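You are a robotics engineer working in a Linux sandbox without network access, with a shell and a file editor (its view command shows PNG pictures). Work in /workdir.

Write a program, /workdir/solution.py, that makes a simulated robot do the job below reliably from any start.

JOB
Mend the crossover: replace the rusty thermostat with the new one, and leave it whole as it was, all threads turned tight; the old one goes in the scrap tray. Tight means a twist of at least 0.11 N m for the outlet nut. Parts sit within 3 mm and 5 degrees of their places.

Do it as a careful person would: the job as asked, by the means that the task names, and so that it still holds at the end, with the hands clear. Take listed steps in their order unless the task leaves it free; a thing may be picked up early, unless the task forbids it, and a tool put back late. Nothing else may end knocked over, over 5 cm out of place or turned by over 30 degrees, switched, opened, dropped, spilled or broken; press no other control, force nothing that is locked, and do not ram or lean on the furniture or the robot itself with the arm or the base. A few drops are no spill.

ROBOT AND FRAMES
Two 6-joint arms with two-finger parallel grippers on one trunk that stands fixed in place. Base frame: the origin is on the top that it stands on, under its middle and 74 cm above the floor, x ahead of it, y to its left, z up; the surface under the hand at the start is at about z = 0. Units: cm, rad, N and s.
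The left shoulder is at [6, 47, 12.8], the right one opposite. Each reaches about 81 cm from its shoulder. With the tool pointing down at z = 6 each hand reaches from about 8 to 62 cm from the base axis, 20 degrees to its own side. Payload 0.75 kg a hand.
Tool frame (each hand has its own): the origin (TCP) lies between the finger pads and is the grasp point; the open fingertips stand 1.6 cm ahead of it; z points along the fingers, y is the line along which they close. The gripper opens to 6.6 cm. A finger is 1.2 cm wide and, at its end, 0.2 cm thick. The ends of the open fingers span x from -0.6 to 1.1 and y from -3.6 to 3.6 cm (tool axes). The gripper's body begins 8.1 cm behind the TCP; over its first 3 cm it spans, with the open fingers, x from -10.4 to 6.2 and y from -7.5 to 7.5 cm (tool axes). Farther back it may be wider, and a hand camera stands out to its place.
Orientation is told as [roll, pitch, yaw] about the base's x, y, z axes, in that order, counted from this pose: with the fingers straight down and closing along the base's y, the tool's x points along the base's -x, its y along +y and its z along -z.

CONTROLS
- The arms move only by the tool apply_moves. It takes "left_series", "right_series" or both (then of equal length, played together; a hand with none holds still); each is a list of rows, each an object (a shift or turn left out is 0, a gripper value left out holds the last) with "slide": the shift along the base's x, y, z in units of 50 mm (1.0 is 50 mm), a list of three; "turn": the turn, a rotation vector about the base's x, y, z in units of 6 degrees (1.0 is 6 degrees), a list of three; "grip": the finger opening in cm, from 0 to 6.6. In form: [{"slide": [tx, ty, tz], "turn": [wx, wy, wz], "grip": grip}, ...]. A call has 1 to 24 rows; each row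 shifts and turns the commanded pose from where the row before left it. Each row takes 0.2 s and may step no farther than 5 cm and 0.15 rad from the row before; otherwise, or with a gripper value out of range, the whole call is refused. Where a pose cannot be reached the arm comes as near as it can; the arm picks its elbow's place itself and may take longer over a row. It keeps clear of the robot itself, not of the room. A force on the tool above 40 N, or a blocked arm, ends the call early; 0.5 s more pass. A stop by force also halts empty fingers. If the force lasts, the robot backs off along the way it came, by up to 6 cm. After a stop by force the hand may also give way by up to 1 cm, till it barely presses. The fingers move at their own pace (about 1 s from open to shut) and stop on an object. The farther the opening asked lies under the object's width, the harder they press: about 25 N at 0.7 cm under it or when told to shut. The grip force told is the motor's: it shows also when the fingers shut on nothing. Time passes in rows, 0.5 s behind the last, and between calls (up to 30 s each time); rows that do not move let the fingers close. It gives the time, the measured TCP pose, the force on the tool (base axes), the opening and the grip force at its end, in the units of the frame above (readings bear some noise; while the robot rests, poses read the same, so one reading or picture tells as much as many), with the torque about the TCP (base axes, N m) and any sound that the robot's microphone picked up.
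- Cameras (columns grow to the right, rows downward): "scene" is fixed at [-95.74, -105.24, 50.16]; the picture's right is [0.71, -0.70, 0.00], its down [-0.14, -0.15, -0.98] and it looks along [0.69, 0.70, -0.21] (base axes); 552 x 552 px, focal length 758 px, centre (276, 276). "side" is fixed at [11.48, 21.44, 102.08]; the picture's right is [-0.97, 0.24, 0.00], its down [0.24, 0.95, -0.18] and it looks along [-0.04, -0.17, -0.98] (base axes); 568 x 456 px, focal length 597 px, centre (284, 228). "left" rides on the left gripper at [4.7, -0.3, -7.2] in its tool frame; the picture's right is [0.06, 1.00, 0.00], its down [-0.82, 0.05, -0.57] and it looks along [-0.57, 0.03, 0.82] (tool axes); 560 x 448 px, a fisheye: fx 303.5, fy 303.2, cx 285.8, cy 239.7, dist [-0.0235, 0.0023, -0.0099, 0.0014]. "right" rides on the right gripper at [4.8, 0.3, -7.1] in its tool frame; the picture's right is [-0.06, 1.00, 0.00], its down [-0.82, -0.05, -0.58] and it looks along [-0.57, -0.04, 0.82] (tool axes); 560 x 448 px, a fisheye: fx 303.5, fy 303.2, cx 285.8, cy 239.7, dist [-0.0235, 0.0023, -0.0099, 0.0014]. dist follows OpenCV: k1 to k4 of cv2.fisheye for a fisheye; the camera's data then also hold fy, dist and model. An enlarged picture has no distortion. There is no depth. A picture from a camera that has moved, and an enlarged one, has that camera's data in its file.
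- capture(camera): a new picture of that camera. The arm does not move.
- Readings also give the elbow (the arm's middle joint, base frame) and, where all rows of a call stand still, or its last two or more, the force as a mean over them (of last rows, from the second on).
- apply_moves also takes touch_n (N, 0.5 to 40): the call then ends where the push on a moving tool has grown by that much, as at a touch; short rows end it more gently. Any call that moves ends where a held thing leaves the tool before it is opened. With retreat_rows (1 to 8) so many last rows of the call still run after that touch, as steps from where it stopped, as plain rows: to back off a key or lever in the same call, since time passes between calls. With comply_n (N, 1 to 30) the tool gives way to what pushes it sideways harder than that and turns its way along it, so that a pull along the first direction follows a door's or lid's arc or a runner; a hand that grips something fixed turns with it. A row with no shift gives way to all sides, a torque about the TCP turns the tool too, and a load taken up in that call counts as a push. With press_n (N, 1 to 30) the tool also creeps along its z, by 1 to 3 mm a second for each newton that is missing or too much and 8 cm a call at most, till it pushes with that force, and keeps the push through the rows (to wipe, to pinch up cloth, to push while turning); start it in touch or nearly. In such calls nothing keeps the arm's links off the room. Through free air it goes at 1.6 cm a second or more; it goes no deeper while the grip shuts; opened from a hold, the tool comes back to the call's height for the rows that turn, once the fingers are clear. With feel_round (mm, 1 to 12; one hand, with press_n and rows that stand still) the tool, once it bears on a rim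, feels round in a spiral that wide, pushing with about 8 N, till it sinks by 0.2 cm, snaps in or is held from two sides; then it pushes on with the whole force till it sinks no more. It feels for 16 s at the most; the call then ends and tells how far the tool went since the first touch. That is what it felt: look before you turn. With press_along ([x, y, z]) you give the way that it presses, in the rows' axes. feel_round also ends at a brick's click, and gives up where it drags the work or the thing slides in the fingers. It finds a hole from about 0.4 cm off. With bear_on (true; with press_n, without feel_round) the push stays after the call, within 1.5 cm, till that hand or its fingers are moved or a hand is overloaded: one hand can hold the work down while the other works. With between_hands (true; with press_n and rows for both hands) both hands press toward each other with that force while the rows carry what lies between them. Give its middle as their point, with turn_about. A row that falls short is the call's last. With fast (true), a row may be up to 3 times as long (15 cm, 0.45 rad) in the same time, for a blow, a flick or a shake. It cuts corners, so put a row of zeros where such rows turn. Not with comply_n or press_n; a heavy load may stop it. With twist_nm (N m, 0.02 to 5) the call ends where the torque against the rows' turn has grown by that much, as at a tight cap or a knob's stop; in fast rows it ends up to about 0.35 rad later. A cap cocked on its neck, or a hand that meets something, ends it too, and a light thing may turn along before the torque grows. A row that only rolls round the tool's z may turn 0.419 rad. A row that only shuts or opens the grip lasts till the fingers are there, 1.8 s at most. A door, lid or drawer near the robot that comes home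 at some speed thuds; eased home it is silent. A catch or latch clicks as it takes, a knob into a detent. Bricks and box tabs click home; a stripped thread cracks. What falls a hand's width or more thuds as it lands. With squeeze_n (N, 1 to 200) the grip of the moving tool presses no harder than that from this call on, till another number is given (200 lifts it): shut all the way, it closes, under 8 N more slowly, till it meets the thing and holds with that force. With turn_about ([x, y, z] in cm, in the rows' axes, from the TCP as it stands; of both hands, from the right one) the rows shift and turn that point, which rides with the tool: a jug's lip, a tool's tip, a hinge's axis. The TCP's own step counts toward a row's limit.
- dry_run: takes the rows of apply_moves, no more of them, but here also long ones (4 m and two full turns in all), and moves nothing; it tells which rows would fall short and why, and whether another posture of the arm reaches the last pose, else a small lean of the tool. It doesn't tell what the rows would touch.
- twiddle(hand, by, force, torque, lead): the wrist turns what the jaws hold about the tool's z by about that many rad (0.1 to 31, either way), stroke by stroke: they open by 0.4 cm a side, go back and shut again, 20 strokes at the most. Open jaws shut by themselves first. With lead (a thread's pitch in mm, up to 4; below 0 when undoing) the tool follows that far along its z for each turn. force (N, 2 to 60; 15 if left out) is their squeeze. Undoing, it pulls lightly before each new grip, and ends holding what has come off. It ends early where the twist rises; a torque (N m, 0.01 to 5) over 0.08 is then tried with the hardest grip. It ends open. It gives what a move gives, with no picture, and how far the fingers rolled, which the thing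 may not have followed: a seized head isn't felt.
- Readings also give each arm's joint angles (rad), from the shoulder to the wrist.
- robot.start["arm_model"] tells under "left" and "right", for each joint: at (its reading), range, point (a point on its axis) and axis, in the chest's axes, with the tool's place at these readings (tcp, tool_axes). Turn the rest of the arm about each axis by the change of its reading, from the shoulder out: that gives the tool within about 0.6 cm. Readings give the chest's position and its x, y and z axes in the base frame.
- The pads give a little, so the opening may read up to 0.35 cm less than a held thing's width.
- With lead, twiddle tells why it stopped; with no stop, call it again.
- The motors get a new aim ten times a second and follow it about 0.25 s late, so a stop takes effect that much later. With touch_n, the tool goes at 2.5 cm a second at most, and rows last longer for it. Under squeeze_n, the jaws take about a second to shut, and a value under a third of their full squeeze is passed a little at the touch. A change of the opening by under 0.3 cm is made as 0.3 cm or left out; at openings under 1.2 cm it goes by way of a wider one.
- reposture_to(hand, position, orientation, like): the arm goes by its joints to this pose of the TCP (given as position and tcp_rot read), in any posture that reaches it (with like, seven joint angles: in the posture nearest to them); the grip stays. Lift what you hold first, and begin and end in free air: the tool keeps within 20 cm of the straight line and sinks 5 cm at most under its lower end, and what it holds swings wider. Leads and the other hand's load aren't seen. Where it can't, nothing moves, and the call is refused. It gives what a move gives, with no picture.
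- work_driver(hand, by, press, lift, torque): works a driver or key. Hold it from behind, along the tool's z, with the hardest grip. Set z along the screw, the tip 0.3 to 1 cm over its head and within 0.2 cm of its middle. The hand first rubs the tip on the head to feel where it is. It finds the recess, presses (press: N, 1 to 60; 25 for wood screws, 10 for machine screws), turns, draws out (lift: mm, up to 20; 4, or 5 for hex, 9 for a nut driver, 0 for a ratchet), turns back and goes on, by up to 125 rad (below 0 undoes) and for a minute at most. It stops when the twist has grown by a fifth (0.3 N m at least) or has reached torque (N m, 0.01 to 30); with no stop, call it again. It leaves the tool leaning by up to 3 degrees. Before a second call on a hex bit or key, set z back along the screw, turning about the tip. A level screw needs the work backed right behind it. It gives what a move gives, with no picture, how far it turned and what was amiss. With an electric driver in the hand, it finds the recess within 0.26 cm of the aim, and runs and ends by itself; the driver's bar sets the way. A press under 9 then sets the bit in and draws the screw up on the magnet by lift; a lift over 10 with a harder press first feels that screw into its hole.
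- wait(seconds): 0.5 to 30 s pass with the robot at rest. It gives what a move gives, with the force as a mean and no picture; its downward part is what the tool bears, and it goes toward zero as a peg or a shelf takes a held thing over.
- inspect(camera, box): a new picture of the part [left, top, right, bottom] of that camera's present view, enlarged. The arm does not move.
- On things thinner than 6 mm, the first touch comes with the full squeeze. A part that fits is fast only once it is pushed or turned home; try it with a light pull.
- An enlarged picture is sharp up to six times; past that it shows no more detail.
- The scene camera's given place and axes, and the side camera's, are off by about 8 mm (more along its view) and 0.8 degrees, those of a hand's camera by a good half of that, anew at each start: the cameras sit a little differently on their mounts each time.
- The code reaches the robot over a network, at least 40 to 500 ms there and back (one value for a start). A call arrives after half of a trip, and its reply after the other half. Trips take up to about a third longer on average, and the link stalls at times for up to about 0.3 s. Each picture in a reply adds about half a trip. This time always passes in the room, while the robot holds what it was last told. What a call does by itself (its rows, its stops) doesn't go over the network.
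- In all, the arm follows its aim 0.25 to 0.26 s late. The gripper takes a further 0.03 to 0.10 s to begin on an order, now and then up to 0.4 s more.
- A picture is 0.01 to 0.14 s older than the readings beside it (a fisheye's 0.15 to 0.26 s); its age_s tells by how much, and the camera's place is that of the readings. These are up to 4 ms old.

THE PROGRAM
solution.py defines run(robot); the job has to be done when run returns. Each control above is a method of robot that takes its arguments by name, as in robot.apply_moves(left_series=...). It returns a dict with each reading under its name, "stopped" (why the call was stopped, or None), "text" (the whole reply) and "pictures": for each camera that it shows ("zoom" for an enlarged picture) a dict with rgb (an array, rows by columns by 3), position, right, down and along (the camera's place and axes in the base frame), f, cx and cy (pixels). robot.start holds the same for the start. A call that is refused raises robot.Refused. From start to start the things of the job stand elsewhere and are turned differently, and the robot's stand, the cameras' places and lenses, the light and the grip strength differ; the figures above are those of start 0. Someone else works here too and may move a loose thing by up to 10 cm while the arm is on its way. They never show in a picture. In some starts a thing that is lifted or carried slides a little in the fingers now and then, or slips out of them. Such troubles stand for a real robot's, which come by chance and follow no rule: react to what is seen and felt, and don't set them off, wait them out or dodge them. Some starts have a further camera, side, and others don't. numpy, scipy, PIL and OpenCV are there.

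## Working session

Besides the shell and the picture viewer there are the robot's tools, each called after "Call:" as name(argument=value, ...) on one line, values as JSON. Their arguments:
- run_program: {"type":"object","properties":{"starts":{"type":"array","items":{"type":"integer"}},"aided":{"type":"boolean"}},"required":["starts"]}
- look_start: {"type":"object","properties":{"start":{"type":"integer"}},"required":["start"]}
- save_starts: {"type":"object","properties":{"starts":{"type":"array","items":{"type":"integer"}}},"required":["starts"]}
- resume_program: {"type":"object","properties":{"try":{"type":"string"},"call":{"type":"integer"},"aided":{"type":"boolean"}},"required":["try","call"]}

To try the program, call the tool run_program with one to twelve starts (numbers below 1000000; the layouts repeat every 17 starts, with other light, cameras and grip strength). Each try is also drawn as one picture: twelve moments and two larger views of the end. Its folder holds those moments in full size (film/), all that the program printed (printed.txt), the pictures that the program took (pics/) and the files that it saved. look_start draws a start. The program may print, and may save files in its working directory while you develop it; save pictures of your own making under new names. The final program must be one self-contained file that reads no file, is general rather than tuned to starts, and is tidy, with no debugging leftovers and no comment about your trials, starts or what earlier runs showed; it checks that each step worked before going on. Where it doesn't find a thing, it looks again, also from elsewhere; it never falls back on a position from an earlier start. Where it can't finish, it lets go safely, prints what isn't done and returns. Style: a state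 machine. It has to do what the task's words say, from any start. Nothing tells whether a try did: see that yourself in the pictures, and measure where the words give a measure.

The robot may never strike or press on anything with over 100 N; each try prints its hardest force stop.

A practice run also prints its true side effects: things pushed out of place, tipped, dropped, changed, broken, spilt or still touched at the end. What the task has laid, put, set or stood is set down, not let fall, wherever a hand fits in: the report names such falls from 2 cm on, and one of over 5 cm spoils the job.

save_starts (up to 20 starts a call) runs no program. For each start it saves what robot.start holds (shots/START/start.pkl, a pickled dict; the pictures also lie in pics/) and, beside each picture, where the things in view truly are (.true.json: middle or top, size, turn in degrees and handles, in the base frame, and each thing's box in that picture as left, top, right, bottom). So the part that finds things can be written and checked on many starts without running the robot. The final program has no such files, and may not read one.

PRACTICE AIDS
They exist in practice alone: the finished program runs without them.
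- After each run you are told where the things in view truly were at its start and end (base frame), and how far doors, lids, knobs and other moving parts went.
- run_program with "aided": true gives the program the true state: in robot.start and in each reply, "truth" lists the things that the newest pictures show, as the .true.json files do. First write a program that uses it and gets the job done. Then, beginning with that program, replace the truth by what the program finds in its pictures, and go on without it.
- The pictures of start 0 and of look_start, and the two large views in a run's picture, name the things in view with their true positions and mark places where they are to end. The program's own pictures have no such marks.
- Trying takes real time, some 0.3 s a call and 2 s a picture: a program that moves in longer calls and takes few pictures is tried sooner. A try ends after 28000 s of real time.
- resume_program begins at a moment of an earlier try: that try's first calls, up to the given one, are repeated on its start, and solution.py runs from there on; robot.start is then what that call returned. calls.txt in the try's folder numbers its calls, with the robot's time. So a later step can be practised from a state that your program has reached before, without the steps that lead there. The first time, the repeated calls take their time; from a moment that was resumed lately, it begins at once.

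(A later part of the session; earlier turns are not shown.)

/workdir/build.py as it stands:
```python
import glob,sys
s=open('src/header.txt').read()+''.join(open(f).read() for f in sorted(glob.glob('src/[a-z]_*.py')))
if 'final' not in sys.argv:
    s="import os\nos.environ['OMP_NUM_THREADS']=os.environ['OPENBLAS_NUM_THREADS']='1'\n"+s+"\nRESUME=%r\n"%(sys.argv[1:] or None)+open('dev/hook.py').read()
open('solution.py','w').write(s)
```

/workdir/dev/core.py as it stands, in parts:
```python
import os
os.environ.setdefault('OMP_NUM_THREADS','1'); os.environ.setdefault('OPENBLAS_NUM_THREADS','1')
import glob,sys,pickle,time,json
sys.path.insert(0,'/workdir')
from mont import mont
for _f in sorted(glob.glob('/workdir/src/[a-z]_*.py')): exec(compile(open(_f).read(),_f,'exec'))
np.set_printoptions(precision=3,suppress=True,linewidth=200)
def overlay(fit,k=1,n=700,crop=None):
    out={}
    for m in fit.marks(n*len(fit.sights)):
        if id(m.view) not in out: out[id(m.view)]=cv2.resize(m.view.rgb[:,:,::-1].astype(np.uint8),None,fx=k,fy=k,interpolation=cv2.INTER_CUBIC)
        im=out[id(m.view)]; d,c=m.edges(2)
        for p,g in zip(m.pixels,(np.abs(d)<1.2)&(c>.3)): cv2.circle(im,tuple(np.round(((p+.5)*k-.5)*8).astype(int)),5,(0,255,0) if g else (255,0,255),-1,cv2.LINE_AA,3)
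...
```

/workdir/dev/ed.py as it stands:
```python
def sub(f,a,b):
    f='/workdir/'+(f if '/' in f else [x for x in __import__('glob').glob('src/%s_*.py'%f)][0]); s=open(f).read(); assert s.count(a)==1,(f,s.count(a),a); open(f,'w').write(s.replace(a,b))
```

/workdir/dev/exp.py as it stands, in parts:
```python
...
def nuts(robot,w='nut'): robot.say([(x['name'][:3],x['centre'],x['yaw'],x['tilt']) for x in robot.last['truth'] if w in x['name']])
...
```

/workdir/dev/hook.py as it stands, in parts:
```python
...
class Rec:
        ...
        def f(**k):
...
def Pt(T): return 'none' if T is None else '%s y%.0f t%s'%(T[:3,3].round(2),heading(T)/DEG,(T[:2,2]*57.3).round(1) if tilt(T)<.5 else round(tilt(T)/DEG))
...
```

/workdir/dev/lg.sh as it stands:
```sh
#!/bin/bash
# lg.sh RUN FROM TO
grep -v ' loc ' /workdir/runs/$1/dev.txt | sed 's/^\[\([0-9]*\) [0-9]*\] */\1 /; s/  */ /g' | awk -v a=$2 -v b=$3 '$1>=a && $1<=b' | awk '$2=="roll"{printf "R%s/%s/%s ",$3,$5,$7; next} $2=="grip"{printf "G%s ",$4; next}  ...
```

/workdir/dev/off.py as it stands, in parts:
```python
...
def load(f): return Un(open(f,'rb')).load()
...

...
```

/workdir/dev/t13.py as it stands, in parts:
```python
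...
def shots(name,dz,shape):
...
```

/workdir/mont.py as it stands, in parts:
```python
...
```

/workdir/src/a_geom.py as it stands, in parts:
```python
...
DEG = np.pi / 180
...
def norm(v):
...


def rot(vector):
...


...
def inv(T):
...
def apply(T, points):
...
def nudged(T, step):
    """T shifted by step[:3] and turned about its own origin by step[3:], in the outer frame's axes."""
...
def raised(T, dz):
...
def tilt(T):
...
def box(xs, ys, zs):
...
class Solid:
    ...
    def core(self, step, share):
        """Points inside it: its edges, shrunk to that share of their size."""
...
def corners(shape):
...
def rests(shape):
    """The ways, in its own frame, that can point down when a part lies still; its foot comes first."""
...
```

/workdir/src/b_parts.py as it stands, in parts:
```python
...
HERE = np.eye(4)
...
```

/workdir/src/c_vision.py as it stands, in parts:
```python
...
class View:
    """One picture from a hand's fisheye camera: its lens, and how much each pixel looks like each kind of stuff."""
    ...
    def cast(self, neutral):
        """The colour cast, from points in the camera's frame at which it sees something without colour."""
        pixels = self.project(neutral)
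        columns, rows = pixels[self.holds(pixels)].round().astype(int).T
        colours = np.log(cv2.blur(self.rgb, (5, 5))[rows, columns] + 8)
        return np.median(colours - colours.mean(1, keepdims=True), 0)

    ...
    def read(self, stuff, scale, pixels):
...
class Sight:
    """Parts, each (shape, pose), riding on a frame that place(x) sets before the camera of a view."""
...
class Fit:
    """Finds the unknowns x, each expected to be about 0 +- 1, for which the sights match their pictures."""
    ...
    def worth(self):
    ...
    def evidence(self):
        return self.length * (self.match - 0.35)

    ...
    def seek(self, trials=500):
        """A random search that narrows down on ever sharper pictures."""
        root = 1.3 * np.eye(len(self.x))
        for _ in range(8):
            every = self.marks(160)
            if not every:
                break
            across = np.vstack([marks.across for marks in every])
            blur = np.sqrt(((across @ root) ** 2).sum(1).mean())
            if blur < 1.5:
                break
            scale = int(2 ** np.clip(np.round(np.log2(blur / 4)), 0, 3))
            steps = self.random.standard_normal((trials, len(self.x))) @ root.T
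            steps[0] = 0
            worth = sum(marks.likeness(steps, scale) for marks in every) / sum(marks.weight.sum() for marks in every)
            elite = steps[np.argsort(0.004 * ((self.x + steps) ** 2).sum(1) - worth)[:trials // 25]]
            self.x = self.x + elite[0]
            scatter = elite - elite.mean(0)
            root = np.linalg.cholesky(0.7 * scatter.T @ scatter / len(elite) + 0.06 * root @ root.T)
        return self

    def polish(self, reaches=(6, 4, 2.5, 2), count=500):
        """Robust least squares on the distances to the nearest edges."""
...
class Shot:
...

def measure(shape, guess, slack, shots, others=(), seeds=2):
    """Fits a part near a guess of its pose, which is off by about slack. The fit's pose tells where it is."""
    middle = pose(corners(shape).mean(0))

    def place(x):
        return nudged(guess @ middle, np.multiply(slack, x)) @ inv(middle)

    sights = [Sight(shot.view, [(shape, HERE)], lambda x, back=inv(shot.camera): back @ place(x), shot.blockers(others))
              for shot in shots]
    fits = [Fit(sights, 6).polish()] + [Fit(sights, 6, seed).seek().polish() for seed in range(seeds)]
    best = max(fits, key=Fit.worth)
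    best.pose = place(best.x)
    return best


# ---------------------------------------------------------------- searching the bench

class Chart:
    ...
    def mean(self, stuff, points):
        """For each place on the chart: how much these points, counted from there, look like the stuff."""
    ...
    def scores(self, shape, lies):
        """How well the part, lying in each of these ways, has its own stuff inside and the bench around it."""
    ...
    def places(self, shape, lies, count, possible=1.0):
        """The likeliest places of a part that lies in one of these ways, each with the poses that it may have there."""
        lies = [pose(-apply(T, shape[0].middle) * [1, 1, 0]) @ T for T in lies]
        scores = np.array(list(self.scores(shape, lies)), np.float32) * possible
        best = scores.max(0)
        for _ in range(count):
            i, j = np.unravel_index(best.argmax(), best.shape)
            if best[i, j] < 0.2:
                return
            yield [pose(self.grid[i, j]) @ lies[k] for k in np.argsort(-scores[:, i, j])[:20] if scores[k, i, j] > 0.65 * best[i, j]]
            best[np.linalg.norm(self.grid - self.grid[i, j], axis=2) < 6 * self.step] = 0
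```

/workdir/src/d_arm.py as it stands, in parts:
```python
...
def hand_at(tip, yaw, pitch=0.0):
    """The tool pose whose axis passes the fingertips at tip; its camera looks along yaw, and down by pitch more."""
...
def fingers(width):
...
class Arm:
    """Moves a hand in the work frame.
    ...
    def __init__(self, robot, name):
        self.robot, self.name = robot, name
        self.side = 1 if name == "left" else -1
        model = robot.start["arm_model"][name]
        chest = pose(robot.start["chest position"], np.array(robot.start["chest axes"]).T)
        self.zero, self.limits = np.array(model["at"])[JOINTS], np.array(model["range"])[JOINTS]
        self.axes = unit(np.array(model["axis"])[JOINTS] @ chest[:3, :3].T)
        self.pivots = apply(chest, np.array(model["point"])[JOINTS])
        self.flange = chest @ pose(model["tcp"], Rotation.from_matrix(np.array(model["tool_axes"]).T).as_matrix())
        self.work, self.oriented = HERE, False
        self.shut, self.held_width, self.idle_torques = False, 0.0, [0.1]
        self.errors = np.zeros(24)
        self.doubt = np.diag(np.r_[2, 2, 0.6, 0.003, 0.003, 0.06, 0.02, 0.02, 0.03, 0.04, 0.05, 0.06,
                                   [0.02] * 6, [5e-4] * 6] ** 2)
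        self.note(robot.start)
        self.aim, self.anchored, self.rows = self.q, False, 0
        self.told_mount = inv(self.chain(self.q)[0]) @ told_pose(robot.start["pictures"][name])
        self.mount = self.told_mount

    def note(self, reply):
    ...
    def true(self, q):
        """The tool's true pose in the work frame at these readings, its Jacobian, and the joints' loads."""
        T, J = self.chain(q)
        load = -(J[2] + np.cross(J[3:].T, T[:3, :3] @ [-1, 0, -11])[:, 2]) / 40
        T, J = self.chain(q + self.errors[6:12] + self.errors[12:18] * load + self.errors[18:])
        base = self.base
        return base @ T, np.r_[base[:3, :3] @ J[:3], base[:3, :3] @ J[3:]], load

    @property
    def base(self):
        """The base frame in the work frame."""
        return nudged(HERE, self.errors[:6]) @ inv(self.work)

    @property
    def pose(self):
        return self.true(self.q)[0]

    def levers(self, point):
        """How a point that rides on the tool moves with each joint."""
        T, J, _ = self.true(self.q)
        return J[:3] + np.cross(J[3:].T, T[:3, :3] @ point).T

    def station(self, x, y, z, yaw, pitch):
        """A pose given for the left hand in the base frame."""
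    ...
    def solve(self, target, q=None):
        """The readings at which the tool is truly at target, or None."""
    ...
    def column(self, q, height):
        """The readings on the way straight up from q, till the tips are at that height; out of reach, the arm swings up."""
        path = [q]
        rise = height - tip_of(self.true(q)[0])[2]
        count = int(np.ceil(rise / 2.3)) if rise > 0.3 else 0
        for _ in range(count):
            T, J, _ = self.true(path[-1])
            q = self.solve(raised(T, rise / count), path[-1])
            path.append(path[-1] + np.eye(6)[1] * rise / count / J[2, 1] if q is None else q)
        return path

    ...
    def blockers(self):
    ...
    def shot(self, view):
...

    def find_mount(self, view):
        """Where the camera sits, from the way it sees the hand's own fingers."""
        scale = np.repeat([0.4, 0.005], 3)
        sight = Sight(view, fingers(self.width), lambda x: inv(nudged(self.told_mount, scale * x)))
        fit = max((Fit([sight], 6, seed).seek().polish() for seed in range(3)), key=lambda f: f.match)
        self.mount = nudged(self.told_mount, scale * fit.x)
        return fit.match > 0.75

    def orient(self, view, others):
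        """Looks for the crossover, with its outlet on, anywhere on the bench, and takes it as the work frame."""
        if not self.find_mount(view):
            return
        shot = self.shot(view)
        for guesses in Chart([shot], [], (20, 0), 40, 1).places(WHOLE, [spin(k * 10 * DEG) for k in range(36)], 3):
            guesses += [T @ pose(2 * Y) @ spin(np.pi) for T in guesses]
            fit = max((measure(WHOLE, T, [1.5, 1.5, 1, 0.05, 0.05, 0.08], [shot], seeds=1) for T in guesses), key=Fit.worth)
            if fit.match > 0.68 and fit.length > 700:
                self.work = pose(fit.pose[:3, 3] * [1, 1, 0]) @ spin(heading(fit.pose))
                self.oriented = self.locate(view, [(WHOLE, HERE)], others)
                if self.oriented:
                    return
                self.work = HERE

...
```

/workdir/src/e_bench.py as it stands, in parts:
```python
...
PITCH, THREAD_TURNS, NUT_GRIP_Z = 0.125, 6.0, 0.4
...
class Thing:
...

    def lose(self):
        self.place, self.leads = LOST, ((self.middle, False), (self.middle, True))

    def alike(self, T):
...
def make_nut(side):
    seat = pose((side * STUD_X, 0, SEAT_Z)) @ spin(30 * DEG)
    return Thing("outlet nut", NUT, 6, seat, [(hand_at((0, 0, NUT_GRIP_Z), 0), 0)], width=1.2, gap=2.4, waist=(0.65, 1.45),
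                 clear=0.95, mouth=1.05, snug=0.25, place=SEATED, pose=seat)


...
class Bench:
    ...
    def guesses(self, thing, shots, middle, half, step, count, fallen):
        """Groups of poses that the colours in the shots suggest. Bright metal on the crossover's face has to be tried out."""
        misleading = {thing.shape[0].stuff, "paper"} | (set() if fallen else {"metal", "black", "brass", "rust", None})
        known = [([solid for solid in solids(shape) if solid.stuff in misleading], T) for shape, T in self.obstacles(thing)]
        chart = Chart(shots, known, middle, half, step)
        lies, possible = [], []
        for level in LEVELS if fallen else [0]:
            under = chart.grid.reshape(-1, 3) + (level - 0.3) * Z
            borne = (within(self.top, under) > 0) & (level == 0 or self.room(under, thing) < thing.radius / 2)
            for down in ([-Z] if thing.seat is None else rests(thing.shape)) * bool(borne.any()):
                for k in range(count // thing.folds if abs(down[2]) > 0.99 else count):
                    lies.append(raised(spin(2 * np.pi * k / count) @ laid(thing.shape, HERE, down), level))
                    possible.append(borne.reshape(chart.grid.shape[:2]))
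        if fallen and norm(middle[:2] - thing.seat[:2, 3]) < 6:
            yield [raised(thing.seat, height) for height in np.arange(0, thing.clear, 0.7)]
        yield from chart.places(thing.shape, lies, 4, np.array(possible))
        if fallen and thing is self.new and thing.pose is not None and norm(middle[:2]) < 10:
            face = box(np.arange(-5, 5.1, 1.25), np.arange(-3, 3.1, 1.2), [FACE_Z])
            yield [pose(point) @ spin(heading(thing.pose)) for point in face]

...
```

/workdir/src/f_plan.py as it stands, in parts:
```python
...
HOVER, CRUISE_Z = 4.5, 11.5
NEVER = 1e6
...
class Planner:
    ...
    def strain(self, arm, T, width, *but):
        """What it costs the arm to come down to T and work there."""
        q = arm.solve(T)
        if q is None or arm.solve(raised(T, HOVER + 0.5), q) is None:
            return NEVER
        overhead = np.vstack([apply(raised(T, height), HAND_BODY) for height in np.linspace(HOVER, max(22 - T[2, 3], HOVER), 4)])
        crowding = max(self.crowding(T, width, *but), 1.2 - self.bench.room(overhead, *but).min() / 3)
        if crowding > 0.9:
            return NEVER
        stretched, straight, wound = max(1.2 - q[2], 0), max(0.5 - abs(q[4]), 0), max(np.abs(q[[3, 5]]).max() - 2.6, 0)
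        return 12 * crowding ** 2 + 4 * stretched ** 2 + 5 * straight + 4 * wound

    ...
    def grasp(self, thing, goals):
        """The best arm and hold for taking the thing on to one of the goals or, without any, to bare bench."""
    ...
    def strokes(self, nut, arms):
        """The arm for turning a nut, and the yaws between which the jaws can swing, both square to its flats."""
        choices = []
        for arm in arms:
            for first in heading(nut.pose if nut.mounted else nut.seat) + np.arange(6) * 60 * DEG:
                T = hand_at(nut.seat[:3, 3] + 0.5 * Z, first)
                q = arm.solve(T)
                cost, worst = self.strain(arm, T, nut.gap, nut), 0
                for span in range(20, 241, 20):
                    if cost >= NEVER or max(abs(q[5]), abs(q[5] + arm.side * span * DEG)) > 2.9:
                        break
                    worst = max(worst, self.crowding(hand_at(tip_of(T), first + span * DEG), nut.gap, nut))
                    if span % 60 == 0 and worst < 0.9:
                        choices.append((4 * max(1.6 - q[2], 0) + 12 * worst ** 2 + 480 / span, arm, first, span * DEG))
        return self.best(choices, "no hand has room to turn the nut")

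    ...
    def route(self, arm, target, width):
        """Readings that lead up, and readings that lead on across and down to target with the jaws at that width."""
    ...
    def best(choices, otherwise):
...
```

```bash
cd /workdir; cat > /tmp/e5.py <<'EOF'
exec(open('dev/ed.py').read())
s=open('src/d_arm.py').read()
a=s.index('    def find_mount'); b=s.index('    def orient')
s=s[:a]+'''    def find_mount(self, view):
        """Where the camera sits, from the way it sees the hand's own fingers. Returns whether that is settled."""
        scale = np.array([0.45, 0.45, 0.9, 0.005, 0.005, 0.005])
        sight = Sight(view, fingers(self.width), lambda x: inv(self.told_mount @ nudged(HERE, scale * x)))
        self.mount_fits += [Fit([sight], 6, len(self.mount_fits) + seed).seek().polish() for seed in range(8)]
        fit = max(self.mount_fits, key=lambda fit: fit.match)
        self.mount = self.told_mount @ nudged(HERE, scale * fit.x)
        return fit.match > (0.92 if len(self.mount_fits) < 30 else 0.75)

'''+s[b:]
open('src/d_arm.py','w').write(s)
sub('d','''        self.mount = self.told_mount
''','''        self.mount, self.mount_fits = self.told_mount, []
''')
sub('d','''        self.mount_fits += [Fit([sight], 6, len(self.mount_fits) + seed).seek().polish() for seed in range(8)]
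        fit = max(self.mount_fits, key=lambda fit: fit.match)
        self.mount = self.told_mount @ nudged(HERE, scale * fit.x)
        return fit.match > (0.92''','''        for _ in range(8):
            fit = Fit([sight], 6, len(self.mount_fits)).seek().polish()
            self.mount_fits.append((fit.match, inv(sight.place(fit.x))))
        match, self.mount = max(self.mount_fits, key=lambda fit: fit[0])
        return match > (0.92''')
sub('c','''return np.median(colours - colours.mean(1, keepdims=True), 0)''','''return np.median(colours - colours.mean(1, keepdims=True), 0).astype(np.float32)''')
EOF
python3 /tmp/e5.py; cat > dev/t22.py <<'EOF'
exec(open('/workdir/dev/core.py').read())
class R: pass
o=[]
for s in range(36):
    r=R(); r.start=pickle.load(open('/workdir/shots/%d/start.pkl'%s,'rb'))
    for h in ('left','right'):
        a=Arm(r,h); v=View(r.start['pictures'][h],np.vstack([apply(T, shape[0].core(0.5, 0.7)) for shape, T, _ in a.blockers()]))
        a.find_mount(v); m=[f[0] for f in a.mount_fits]; M=a.mount; d=(inv(a.told_mount)@M)[:3,3]
        rng=np.random.default_rng(s); a.told_mount=M@pose(rng.normal(0,.6,3)*[1,1,0]+Z*2.2*rng.choice([-1,1])); a.mount_fits=[]; a.find_mount(v); m2=[f[0] for f in a.mount_fits]
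        o.append(np.r_[max(m),sum(np.array(m)>max(m)-.03),sum(np.array(m2)>max(m)-.03),d])
o=np.array(o); print(np.sort(o[:,0])[:10],np.bincount(o[:,1].astype(int)),np.bincount(o[:,2].astype(int)),o[:,3:].std(0),v.stuff['bench'].dtype)
EOF
time python3 dev/t22.py; dev/lg.sh 029_start136 556 610 170;  dev/lg.sh 029_start124 596 630 150
```

```text
R-10/1.23/1.35 559 see outle threaded [5.57 0.01 8.28] y-162 t[ 0.4 -0.2] m0.93 l1.17 | T (5.6 -0.0 8.3) y167 t0
559 # take outlet nut 1 cpu 50
565 ! UNSEEN outle loose [-11.04 13.25 -0.49] y62 t[0.2 0.2] m0.00 l0.10 | T (-17.6 17.2 -0.0) y27 t0
565 !TROUBLE Trouble('the outlet nut is not where it was') ['take', 'close_in', 'confirm']
565 # search outlet nut 1 cpu 50
576 find outle True [-17.01 17.37 1.19] y-65 t100 6s | T (-17.6 17.2 -0.0) y27 t0
576 # take outlet nut 2 cpu 58
581 !TROUBLE Trouble('the left arm fell short') ['take', 'close_in', 'travel', 'follow', 'send']
583 # take outlet nut 3 cpu 58
585 see outle loose [-17.59 17.05 0.9 ] y-79 t104 m0.50 l0.74 | T (-17.6 17.2 -0.0) y27 t0
585 !TROUBLE Trouble("a pose is out of the left arm's reach") ['take', 'close_in', 'move']
585 # take outlet nut 4 cpu 59
587 see outle loose [-17.63 17.25 0.82] y-80 t109 m0.55 l0.76 | T (-17.6 17.2 -0.0) y27 t0
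589 ! UNSEEN outle loose [-17.93 16.97 0.89] y-77 t107 m0.43 l0.51 | T (-17.6 17.2 -0.0) y27 t0
589 !TROUBLE Trouble('the outlet nut is not where it was') ['take', 'close_in', 'confirm']
589 # search outlet nut 1 cpu 60
599 find outle True [-17.8 17.25 -0.36] y-3 t[ 0.3 -0.3] 3s | T (-17.6 17.2 -0.0) y27 t0
599 # take outlet nut 5 cpu 63
604 see outle loose [-17.82 17.17 -0.32] y-2 t[0.1 0.3] m0.89 l1.10 | T (-17.6 17.2 -0.0) y27 t0
606 see outle loose [-17.84 17.16 -0.24] y-3 t[0.1 0.1] m0.95 l1.10 | T (-17.6 17.2 -0.0) y27 t0
a0 G1.48 610 see outle held [-17.71 17.33 2.52] y-2 t[-0. 0.1] m0.87 l1.10 H[-0.03 -0.01 0.2 ] | T (-17.5 17.3 2.6) y27 t0
610 # fit outlet nut 1 cpu 65
a2 G1.2 600 see outle held [-21.84 8.74 2.37] y30 t[-1. 0.5] m0.93 l1.14 H[0.04 0.02 0.36] | T (-21.9 8.8 2.6) y1 t0
600 # fit outlet nut 1 cpu 52
603 see outle held [-5.43 -0.14 10.63] y151 t[0.5 1. ] m0.79 l0.86 H[0.11 0.03 0.44] | T (-5.4 -0.2 10.8) y120 t1
606 see outle held [-5.51 -0.08 9.98] y149 t[-0. 0.6] m0.85 l0.89 H[0.13 0.03 0.42] | T (-5.5 -0.2 10.2) y118 t1
a2 609 !STOP apply_moves stopped in row 7 (left hand): the force on the tool passed its limit at 40 N (the readings are from after the stop); the comm
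609 !TROUBLE Trouble('stopped in row 7 (left hand): the force on the tool passed its limit at 40 N (the readings are from after the stop); the command
611 # fit outlet nut 2 cpu 52
613 see outle held [-5.48 -0.01 10.42] y151 t[-0.6 -0.2] m0.87 l0.88 H[0.14 0.02 0.41] | T (-5.5 -0.1 10.6) y120 t1
615 see outle held [-5.66 -0.07 10.15] y151 t[-0. -0.1] m0.87 l0.89 H[0.14 0.02 0.4 ] | T (-5.7 -0.1 10.3) y120 t1
a1 617 !STOP apply_moves stopped in row 8 (left hand): the force on the tool passed its limit at 40 N (the readings are from after the stop); the comm
617 !TROUBLE Trouble('stopped in row 8 (left hand): the force on the tool passed its limit at 40 N (the readings are from after the stop); the command
619 # fit outlet nut 3 cpu 53
621 see outle held [-5.59 0.16 10.68] y151 t[-0.4 -0.1] m0.79 l0.86 H[0.16 0.01 0.44] | T (-5.6 0.1 10.8) y120 t1
623 see outle held [-5.62 0.07 9.89] y151 t[ 0.1 -0.3] m0.84 l0.90 H[0.15 0.01 0.43] | T (-5.6 0.0 10.0) y120 t1
a3 627 sink 1.24 [-0.12 0.02 -0.96]
628 see outle held [-5.59 0.03 8.94] y150 t[0.3 0.1] m0.84 l0.93 H[0.22 0. 0.52] | T (-5.6 0.0 9.2) y120 t0
R-120/1.20/0.79 630 sink -0.65 [-0.05 -0.02 -0.06]Traceback (most recent call last):
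  File "/workdir/dev/t22.py", line 5, in <module>
    r=R(); r.start=pickle.load(open('/workdir/shots/%d/start.pkl'%s,'rb'))
                               ~~~~^^^^^^^^^^^^^^^^^^^^^^^^^^^^^^^^^^^^^^
FileNotFoundError: [Errno 2] No such file or directory: '/workdir/shots/25/start.pkl'

real	0m31.251s
user	0m30.711s
sys	0m0.145s
```

```bash
cd /workdir; sed -i 's/for s in range(36):/for s in map(int,os.listdir("\/workdir\/shots")):/' dev/t22.py; python3 dev/t22.py; dev/lg.sh 029_start122 440 480 150;  dev/lg.sh 029_start135 24 42 170
```

```text
[0.929 0.944 0.948 0.954 0.955 0.964 0.964 0.965 0.968 0.97 ] [ 0  0  0  0  0  0  0  0 70] [ 1  1  0  1  1  0  0  3 63] [0.301 0.291 0.461] float32
a0 G1.49 443 see outle held [ 5.84 12.21 1.94] y-31 t[-0. 1.] m0.88 l1.04 H[ 0.02 -0.01 0.33] | T (5.8 12.1 2.3) y-61 t0
443 # fit outlet nut 1 cpu 60
447 see outle held [ 5.6 0.16 10.68] y-90 t[-0.9 -0.1] m0.89 l1.11 H[ 0.04 -0.01 0.29] | T (5.5 0.2 11.0) y-121 t1
450 see outle held [ 5.54 0.06 10.02] y-90 t[ 0.4 -0.1] m0.89 l1.14 H[ 0.07 -0.01 0.25] | T (5.5 0.1 10.3) y-121 t0
a5 456 sink 1.37 [ 0.1 -0.03 -1.19]
457 see outle held [ 5.43 -0.02 8.9 ] y-90 t[-1.6 0.1] m0.89 l1.14 H[0.08 0. 0.21] | T (5.4 0.1 9.1) y-121 t1
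R-240/1.51/0.65 459 sink -0.65 [ 0. -0.04 0.47]
460 sink -0.65 [-0.04 -0.01 0.47]
460 !TROUBLE Trouble('the nut has not caught its thread') ['fit', 'start_thread']
460 # fit outlet nut 2 cpu 61
465 see outle held [ 5.61 0.18 10.75] y-91 t[0.7 0.9] m0.83 l1.10 H[-0.01 -0. 0.15] | T (5.6 0.2 10.7) y-121 t5
468 see outle held [5.48 0.18 9.89] y-89 t[ 4.1 -2.2] m0.87 l1.09 H[ 0.06 -0. 0.19] | T (5.5 0.2 9.9) y-120 t5
a1 470 sink 1.24 [ 0.13 -0.02 -0.97]
471 see outle held [ 5.56 -0. 8.89] y-88 t[ 0.5 -0.3] m0.96 l1.07 H[ 0.07 -0.02 0.25] | T (5.6 -0.0 9.0) y-119 t0
R-240/1.20/0.69 473 sink -0.65 [-0.01 -0.04 -0. ]
475 # screw outlet nut 1 cpu 62
477 see outle threaded [ 5.61 -0.04 8.97] y31 t[-0.8 0.3] m0.92 l1.23 | T (5.6 -0.0 8.9) y0 t0
480 see outle threaded [ 5.61 -0.03 8.96] y30 t[-0.8 0.5] m0.90 l1.14 | T (5.6 -0.0 8.9) y0 t0
26 find leafl True [ 9.02 32.63 0.01] y-2 t[-1. -0.6] 2s 
26 find scrap True [-28.94 -3.44 -0.27] y180 t[ 0.1 -1.3] 1s | T (-29.0 -3.5 0.0) y0 t0
26 find holde True [ 19.39 -12.82 -0.11] y37 t[ 2.4 -0.1] 1s | T (19.4 -12.5 0.0) y37 t0
26 find new t False [array([27., -9., 2.]), array([29., -9., 2.]), array([ 21., -26., 2.])] 15s 
26 # search new thermostat 1 cpu 24
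33 find new t False [array([29., -9., 2.]), array([ 21., -26., 2.])] 18s 
33 !TROUBLE Trouble('the new thermostat was not found') ['search']
33 # search new thermostat 2 cpu 43
40 find new t True [ 25.62 -10.86 1.35] y-4 t60 18s | T (27.1 -9.3 -2.1) y174 t60
40 # unscrew outlet nut 1 cpu 62
```

```bash
cd /workdir; cat dev/t18.py; cat > /tmp/e6.py <<'EOF'
exec(open('dev/ed.py').read())
s=open('src/c_vision.py').read()
a=s.index('def measure('); b=s.index('    best = max(fits, key=Fit.worth)')
s=s[:a]+'''def measure(shape, guess, slack, shots, others=(), seeds=2):
    """Fits a part near a guess of its pose, which is off by about slack. The fit's pose tells where it is.

    The cameras of all shots but the first may be aimed a little otherwise than is thought.
    """
    middle, unknowns = pose(corners(shape).mean(0)), 4 + 2 * len(shots)

    def place(x):
        return nudged(guess @ middle, np.multiply(slack, x[:6])) @ inv(middle)

    def before(k):
        back = inv(shots[k].camera)
        return lambda x: (pose(R=rot(0.008 * np.r_[x[4 + 2 * k:6 + 2 * k], 0])) @ back if k else back) @ place(x)

    sights = [Sight(shot.view, [(shape, HERE)], before(k), shot.blockers(others)) for k, shot in enumerate(shots)]
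    fits = [Fit(sights, unknowns).polish()] + [Fit(sights, unknowns, seed).seek().polish() for seed in range(seeds)]
'''+s[b:]
open('src/c_vision.py','w').write(s)
sub('e','[(hand_at((0, 0, NUT_GRIP_Z), 0), 0)]','[(hand_at((0, 0, 0.55), 0), 0)]')
sub('f','''cost, worst = self.strain(arm, T, nut.gap, nut), 0''','''cost, worst = self.strain(arm, T, nut.gap, nut, self.bench.outlet), 0''')
sub('f','''first + span * DEG), nut.gap, nut))''','''first + span * DEG), nut.gap, nut, self.bench.outlet))''')
EOF
cp src/c_vision.py /tmp/c_old.py; ls runs/029*/s/*find*
```

```text
exec(open('/workdir/dev/off.py').read())
import resource
_m=measure; FF=[]
def measure(*a,**k):
    FF.append(_m(*a,**k)); return FF[-1]
ims=[]
for f in sys.argv[1:]:
    b,t,shots,a=load(f); FF.clear()
    for x in b.things:
        if ' ' not in x.place: x.place=eval(x.place.upper())
    t0=time.time(); ok=b.find(t,shots,np.array(a[0]),a[1],True if not isinstance(a[2],bool) else a[2])
    F=min(FF,key=lambda f:norm(f.pose-t.pose),default=None)
    print(f[5:],np.round(a[0]),ok,t.place,Pt(t.pose),F and '%.2f %.2f'%(F.match,F.likeness),len(FF),'%.0fs'%(time.time()-t0),resource.getrusage(0).ru_maxrss//1000)
    ims+=(overlay(F) if F else [s.view.rgb[:,:,::-1].astype(np.uint8) for s in shots])[:2]
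for i,im in enumerate(ims): cv2.imwrite('/workdir/v/f%02d.png'%i,im)
runs/029_start121/s/0026_find.pkl
runs/029_start121/s/0758_find.pkl
runs/029_start122/s/0026_find.pkl
runs/029_start122/s/0337_find.pkl
runs/029_start124/s/0028_find.pkl
runs/029_start125/s/0026_find.pkl
runs/029_start135/s/0026_find.pkl
runs/029_start135/s/0033_find.pkl
runs/029_start135/s/0040_find.pkl
runs/029_start136/s/0026_find.pkl
runs/029_start136/s/0576_find.pkl
runs/029_start136/s/0599_find.pkl
```

```bash
cd /workdir; python3 /tmp/e6.py; python3 - <<'EOF'
exec(open('dev/ed.py').read())
sub('dev/t18.py',"    t0=time.time()","    if not hasattr(b,'top'): b.top=b.bounds=ConvexHull(box((-45,45),(-25,43),[0])[:,:2])\n    t0=time.time()")
sub('dev/t18.py',"F=min(FF,key=lambda f:norm(f.pose-t.pose),default=None)","F=min(FF,key=lambda f:norm(f.pose-t.pose) if ok else -f.evidence(),default=None)")
sub('dev/t18.py',"Pt(t.pose)","F and Pt(F.pose)")
EOF
python3 dev/t18.py runs/029_start135/s/00{33,40}_find.pkl runs/029_start136/s/05{76,99}_find.pkl; python3 mont.py 4 380 v/f0[0-7].png
```

```text
029_start135/s/0033_find.pkl [27. -9.  2.] True on the bench [ 25.65 -10.89   1.18] y-9 t60 0.75 0.65 26 6s 203
029_start135/s/0040_find.pkl [29. -9.  2.] True on the bench [ 25.57 -10.77   1.14] y-7 t59 0.72 0.64 26 6s 285
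029_start136/s/0576_find.pkl [-11.  13.  -0.] True on the bench [-17.63  17.63  -0.05] y17 t70 0.69 0.86 49 8s 340
029_start136/s/0599_find.pkl [-18.  17.   1.] True on the bench [-17.83  17.38  -0.36] y0 t[0.1 0.1] 0.74 1.50 10 3s 374
```

View /workdir/v/m.png

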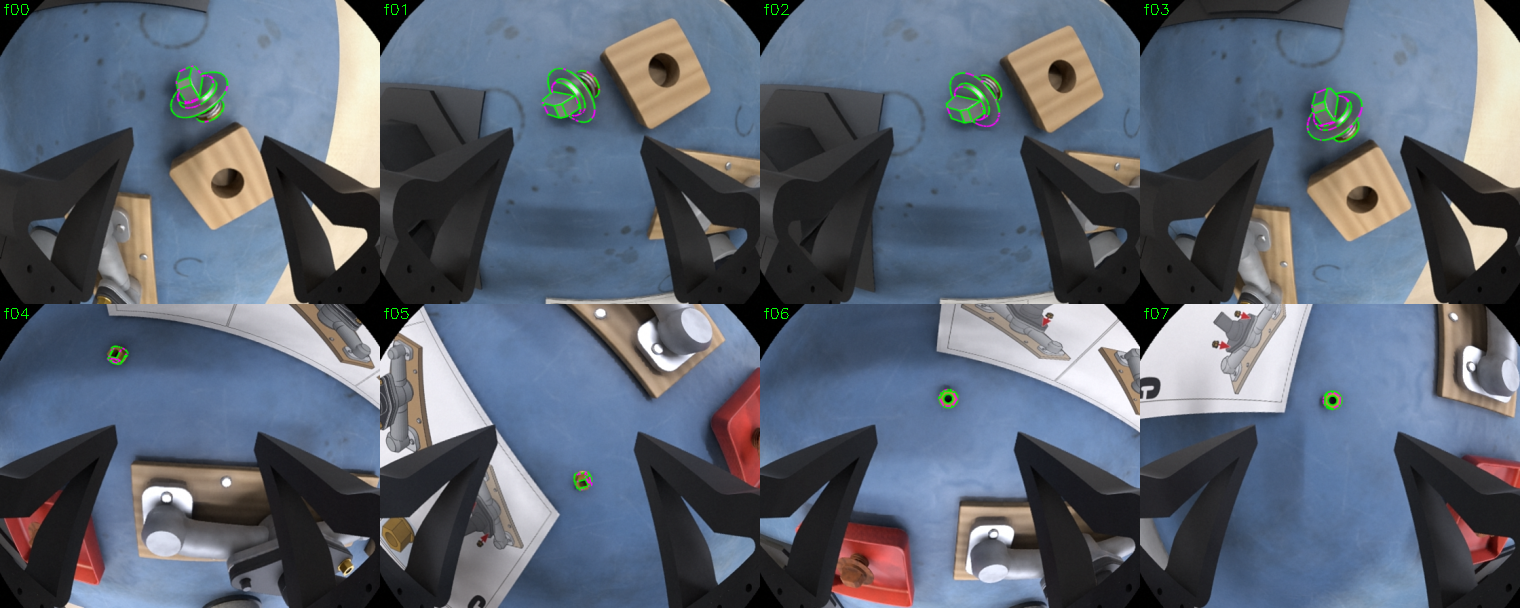

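```bash
cd /workdir; python3 - <<'EOF'
exec(open('dev/ed.py').read())
sub('e',"for down in ([-Z] if thing.seat is None else rests(thing.shape)) * bool(borne.any()):","for down in thing.downs * bool(borne.any()):")
sub('e','''    def lose(self):
''','''    @property
    def downs(self):
        """The ways in which it can lie, without those that look alike."""
        return [-Z] + [down for down in rests(self.shape)[1:] if self.seat is not None
                       and (down[2] > 0.99 or np.arctan2(down[1], down[0]) % (2 * np.pi) < 2 * np.pi / self.folds)]

    def lose(self):
''')
sub('c',"return self.length * (self.match - 0.35)","return self.length * (self.worth() - 0.6)")
EOF
python3 dev/t18.py runs/029_start135/s/00{33,40}_find.pkl runs/029_start136/s/05{76,99}_find.pkl runs/029_start12{1/s/0758,2/s/0337}_find.pkl $(ls runs/02[678]*/s/*find.pkl | head -12) 2>&1 | cut -c1-170
cat > dev/t22.py <<'EOF'
exec(open('/workdir/dev/off.py').read())
job,W=load('/workdir/runs/029_start136/s/0576_job.pkl'); b=job.bench; t=b.nuts[1]
arm,g,w,gap=job.plan.grasp(t,()); up,on=job.plan.route(arm,raised(t.pose@g,HOVER),gap); print(arm.name,arm.q); print(np.array(up+on)[::3]); print(arm.limits.T)
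job,W=load('/workdir/runs/029_start136/s/0583_job.pkl'); print(job.arms[0].q)
for t in b.nuts[:1]+b.stack: print(t.name,np.array(t.downs).round(2).tolist())
EOF
python3 dev/t22.py
```

```text
029_start135/s/0033_find.pkl [27. -9.  2.] True on the bench [ 25.64 -10.87   1.18] y-8 t60 0.75 0.65 26 6s 193
029_start135/s/0040_find.pkl [29. -9.  2.] True on the bench [ 25.57 -10.77   1.14] y-7 t59 0.72 0.64 26 5s 274
029_start136/s/0576_find.pkl [-11.  13.  -0.] True on the bench [-17.69  17.18  -0.07] y-2 t[-1.   0.7] 0.93 0.98 16 3s 315
029_start136/s/0599_find.pkl [-18.  17.   1.] True on the bench [-17.83  17.38  -0.33] y-2 t[ 0.2 -0. ] 0.74 1.51 10 2s 348
029_start121/s/0758_find.pkl [-0.  0.  7.] True at its place, but not home [-0.1   0.03  7.15] y1 t[ 7.8 -4.4] 0.99 1.34 10 2s 348
029_start122/s/0337_find.pkl [-14. -12.   0.] True on the bench [-21.49 -18.35   0.11] y179 t[0.4 0.2] 0.96 0.97 18 4s 379
027_start109/s/0031_find.pkl [13. 12.  0.] True on the bench [12.66  9.38  0.96] y-13 t60 0.72 0.78 26 7s 400
027_start109/s/0394_find.pkl [-3. 15.  0.] True on the bench [-4.2  13.73  0.96] y107 t60 0.73 0.80 26 7s 400
027_start109/s/0404_find.pkl [-3. 16.  0.] True on the bench [-4.28 13.76  0.98] y107 t60 0.75 0.78 26 6s 400
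027_start109/s/0414_find.pkl [-3. 16.  0.] True on the bench [-4.22 13.76  0.98] y107 t60 0.74 0.80 26 6s 400
027_start109/s/0424_find.pkl [-3. 16.  0.] True on the bench [-4.29 13.77  0.98] y107 t59 0.74 0.78 26 6s 400
028_start102/s/0066_find.pkl [0. 0. 0.] True on the bench [ 12.95 -14.3    0.03] y107 t[0.2 0.3] 0.87 0.89 20 6s 519
028_start102/s/0105_find.pkl [0. 0. 0.] True on the bench [ 12.97 -14.3    0.01] y105 t[0.2 0.3] 0.87 0.90 20 6s 639
028_start109/s/0034_find.pkl [13. 12.  0.] True on the bench [12.61  9.38  0.99] y-14 t60 0.69 0.72 104 21s 640
028_start116/s/0377_find.pkl [ 4. 13.  0.] True on the bench [ 9.33 12.41  0.39] y-2 t[ 0.1 -0.3] 0.83 0.82 26 6s 640
028_start118/s/0033_find.pkl [27. -9.  0.] True on the bench [ 25.64 -10.85   1.25] y171 t60 0.76 0.66 26 6s 640
028_start118/s/0038_find.pkl [27. -9.  0.] False not found [28.73 -8.41  0.49] y-140 t65 0.49 0.59 104 14s 640
left [ 1.133  0.34   1.567 -0.321  1.105 -1.957]
[[ 1.133  0.319  1.526 -0.314  1.165 -1.974]
 [ 1.068  0.241  1.686 -0.339  0.918 -1.377]
 [ 1.002  0.164  1.846 -0.364  0.671 -0.78 ]
 [ 0.936  0.086  2.006 -0.39   0.423 -0.183]
 [ 0.87   0.008  2.166 -0.415  0.176  0.414]
 [ 0.869  0.152  2.235 -2.052  0.06   2.057]]
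[[-3.054 -1.815  0.035 -3.054 -1.833 -3.054]
 [ 3.054  1.222  3.107  3.054  2.199  3.054]]
[ 0.871  0.148  2.229 -1.864  0.058  1.873]
outlet nut [[-0.0, -0.0, -1.0], [-0.0, 0.0, 1.0], [0.85, 0.49, 0.19]]
rusty thermostat [[-0.0, -0.0, -1.0], [-0.86, 0.08, -0.51], [-0.08, 0.86, -0.51], [0.86, 0.08, -0.51], [0.0, 0.71, 0.7], [0.78, 0.0, 0.63], [-0.0, -0.0, 1.0]]
new thermostat [[-0.0, -0.0, -1.0], [-0.86, 0.08, -0.51], [-0.08, 0.86, -0.51], [0.86, 0.08, -0.51], [0.0, 0.71, 0.7], [0.78, 0.0, 0.63], [-0.0, -0.0, 1.0]]
seal ring [[-0.0, -0.0, -1.0], [-0.0, 0.0, 1.0], [0.52, 0.85, -0.0], [-0.76, 0.65, 0.0], [1.0, 0.08, -0.0]]
water outlet [[-0.0, -0.0, -1.0], [0.43, -0.67, 0.6], [-0.43, -0.67, 0.6], [0.41, 0.9, -0.13], [-0.41, 0.9, -0.13], [0.0, 0.58, 0.81]]
```

```bash
cd /workdir; python3 - <<'EOF'
exec(open('dev/ed.py').read())
sub('f','''        if q is None or arm.solve(raised(T, HOVER + 0.5), q) is None:
            return NEVER
''','''        over = None if q is None else arm.solve(raised(T, HOVER + 0.5), q)
        if over is None or q[4] * over[4] < 0.05:
            return NEVER
''')
sub('d','''            path.append(path[-1] + np.eye(6)[1] * rise / count / J[2, 1] if q is None else q)
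''','''            straight = q is not None and np.abs(q - path[-1]).max() < 0.3
            path.append(q if straight else path[-1] + np.eye(6)[1] * rise / count / J[2, 1])
''')
sub('d','out of reach, the arm swings up','failing that, the arm swings up')
EOF
cat > dev/t22.py <<'EOF'
exec(open('/workdir/dev/off.py').read())
for f in ('028_start118/s/0038','028_start109/s/0034'):
    b,t,shots,a=load('/workdir/runs/%s_find.pkl'%f); b.top=b.bounds=ConvexHull(box((-45,45),(-25,43),[0])[:,:2])
    for g in b.guesses(t,shots,np.array(a[0]),a[1],.45,12,True): print(apply(g[0],t.shape[0].middle),[(round(tilt(T)/DEG),round(np.arctan2(T[1,2],T[0,2])/DEG),round(apply(T,corners(t.shape))[:,2].min())) for T in g])
    if '118' in f: cv2.imwrite('/workdir/v/a.png',np.hstack([s.view.rgb[:300,100:460,::-1] for s in shots]+[np.dstack([s.view.stuff[k][:300,100:460]*255 for k in ('bench','metal','wood')]) for s in shots]).astype(np.uint8))
EOF
python3 dev/t22.py
```

```text
[27.332 -9.771  2.156] [(129, 150, 0), (59, 156, 0), (134, 120, 0), (59, 144, 0), (59, 174, 0), (59, -144, 0), (59, 114, 0), (129, 120, 0), (134, -60, 0), (59, 156, 0), (59, -156, 0), (59, 126, 0), (59, -114, 0), (59, 96, 0), (134, 180, 0), (59, -174, 0), (129, 60, 0), (59, 84, 0), (129, -120, 0), (134, -150, 0)]
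[ 39.032 -24.171   4.362] [(59, -114, 2), (59, -84, 1), (59, -96, 1), (59, -114, 2), (59, -54, 2), (59, -84, 1), (59, -114, 1), (59, -54, 2), (59, -126, 2), (59, -54, 1), (59, -96, 2), (59, -66, 2), (59, -144, 2), (59, -144, 3), (59, -54, 1), (59, -144, 2), (59, -144, 1), (59, -114, 1), (59, -24, 3), (0, 0, 1)]
[ 34.082 -24.171   4.362] [(59, -114, 2), (59, -84, 1), (59, -114, 2), (59, -54, 2), (59, -54, 2), (59, -84, 1), (59, -96, 1), (59, -114, 1), (59, -144, 2), (59, -66, 2), (59, -54, 1), (59, -144, 3), (59, -144, 3), (59, -126, 2), (59, -96, 2), (59, -54, 1), (59, -144, 1), (59, -114, 1), (59, -144, 2), (59, -114, 3)]
[36.332 -8.871  3.362] [(59, 36, 1), (59, 36, 0), (59, 24, 1), (59, 24, 2), (59, 36, 1), (59, 36, 2), (59, 36, 0), (59, 6, 0), (59, 66, 2), (59, 24, 0), (59, 54, 2), (59, 36, 2), (59, -6, 0), (59, 66, 0), (59, 6, 1), (59, 66, 1), (59, 6, 0), (59, 96, 2), (59, 66, 2), (59, -6, 1)]
[12.902 11.771  2.156] [(129, 60, 0), (134, 60, 0), (59, 156, 0), (59, 84, 0), (59, -66, 0), (134, 30, 0), (59, 66, 0), (59, 156, 0), (59, -24, 0), (59, 24, 0), (59, 96, 0), (59, 114, 0), (59, 36, 0), (134, 120, 0), (59, -24, 0), (59, 126, 0), (134, 90, 0), (59, -114, 0), (59, -84, 0), (59, -54, 0)]
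[10.202 12.221  2.156] [(129, 30, 0), (59, -24, 0), (59, 24, 0), (59, -36, 0), (59, -54, 0), (59, -66, 0), (129, -60, 0), (134, 30, 0), (129, -90, 0), (59, -6, 0), (134, -60, 0), (129, 0, 0), (59, 6, 0), (59, -54, 0), (134, -120, 0), (180, 150, 0), (134, -30, 0), (129, -30, 0), (134, 60, 0), (59, 54, 0)]
[11.102  9.521  2.362] [(59, 6, 0), (59, 66, 0), (129, 60, 0), (59, 36, 0), (59, 54, 0), (59, 66, 0), (134, 90, 0), (134, 0, 0), (129, 30, 0), (134, 60, 0), (59, 96, 0), (59, 84, 0), (59, 96, 0), (59, -6, 0), (134, 30, 0), (59, 6, 0), (180, 30, 0), (129, 120, 0), (59, 24, 0), (129, 0, 0)]
[13.802  9.071  2.156] [(129, 90, 0), (134, 150, 0), (59, 66, 0), (59, 144, 0), (59, 114, 0), (129, 120, 0), (59, 156, 0), (59, 96, 0), (59, 126, 0), (129, 60, 0), (134, 90, 0), (59, 156, 0), (129, 150, 0), (59, 174, 0), (134, 120, 0), (59, 126, 0)]
```

View /workdir/v/a.png

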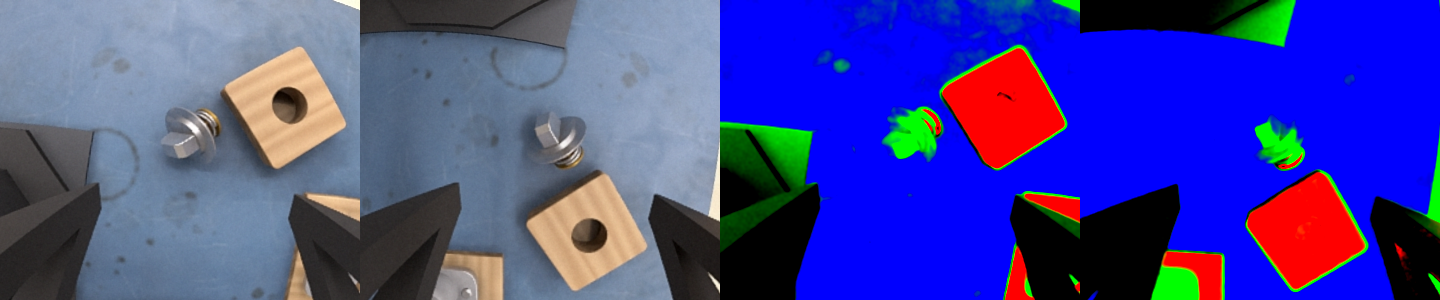

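```bash
cd /workdir; python3 - <<'EOF'
exec(open('dev/ed.py').read())
sub('c','''        for _ in range(count):
            i, j = np.unravel''','''        for rank in range(1, count + 1):
            i, j = np.unravel''')
sub('c','''            yield [pose(self.grid[i, j]) @ lies[k] for k in np.argsort(-scores[:, i, j])[:20] if scores[k, i, j] > 0.65 * best[i, j]]
''','''            likeliest = np.argsort(-scores[:, i, j])[:56 // rank]
            yield [pose(self.grid[i, j]) @ lies[k] for k in likeliest if scores[k, i, j] > 0.55 * best[i, j]]
''')
EOF
python3 dev/t18.py runs/028_start118/s/0038_find.pkl runs/028_start109/s/0034_find.pkl & (cd dev; python3 t14.py 0 5 7 14 16 33); wait; python3 build.py
```

```text
028_start118/s/0038_find.pkl [27. -9.  0.] False not found [28.73 -8.41  0.49] y-140 t65 0.49 0.59 140 20s 204
028_start109/s/0034_find.pkl [13. 12.  0.] True on the bench [12.61  9.38  0.99] y-14 t60 0.69 0.72 140 27s 260
0 | leaf 2s 0.1 m1.00 t1 | scra 1s 0.3 m0.94 t2 | hold 1s 0.3 m0.96 t1 | new  11s 0.1 m0.77 t1 3653
5 | leaf 3s 0.1 m1.00 t1 | scra 1s 0.5 m0.86 t1 | hold 1s 0.3 m0.95 t1 | new  12s 0.1 m0.83 t1 3256
7 | leaf 3s 0.3 m1.00 t1 | scra 1s 0.3 m0.92 t3 | hold 1s 0.4 m0.96 t1 | new  11s 2.0 m0.75 t58 3700
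14 | leaf 3s -1.0 m1.00 t1 | scra 1s 0.4 m0.90 t1 | hold 1s 0.4 m0.91 t1 | new  13s 0.1 m0.79 t1 3546
16 | leaf 3s -1.0 m1.00 t1 | scra 1s 0.4 m0.95 t2 | hold 1s 0.4 m0.92 t2 | new  19s [1, 53, 1] 3544
33 | leaf 3s -1.0 m1.00 t1 | scra 1s 0.4 m0.87 t1 | hold 1s 0.3 m0.94 t2 | new  19s [0, 0, 53] 3510
```

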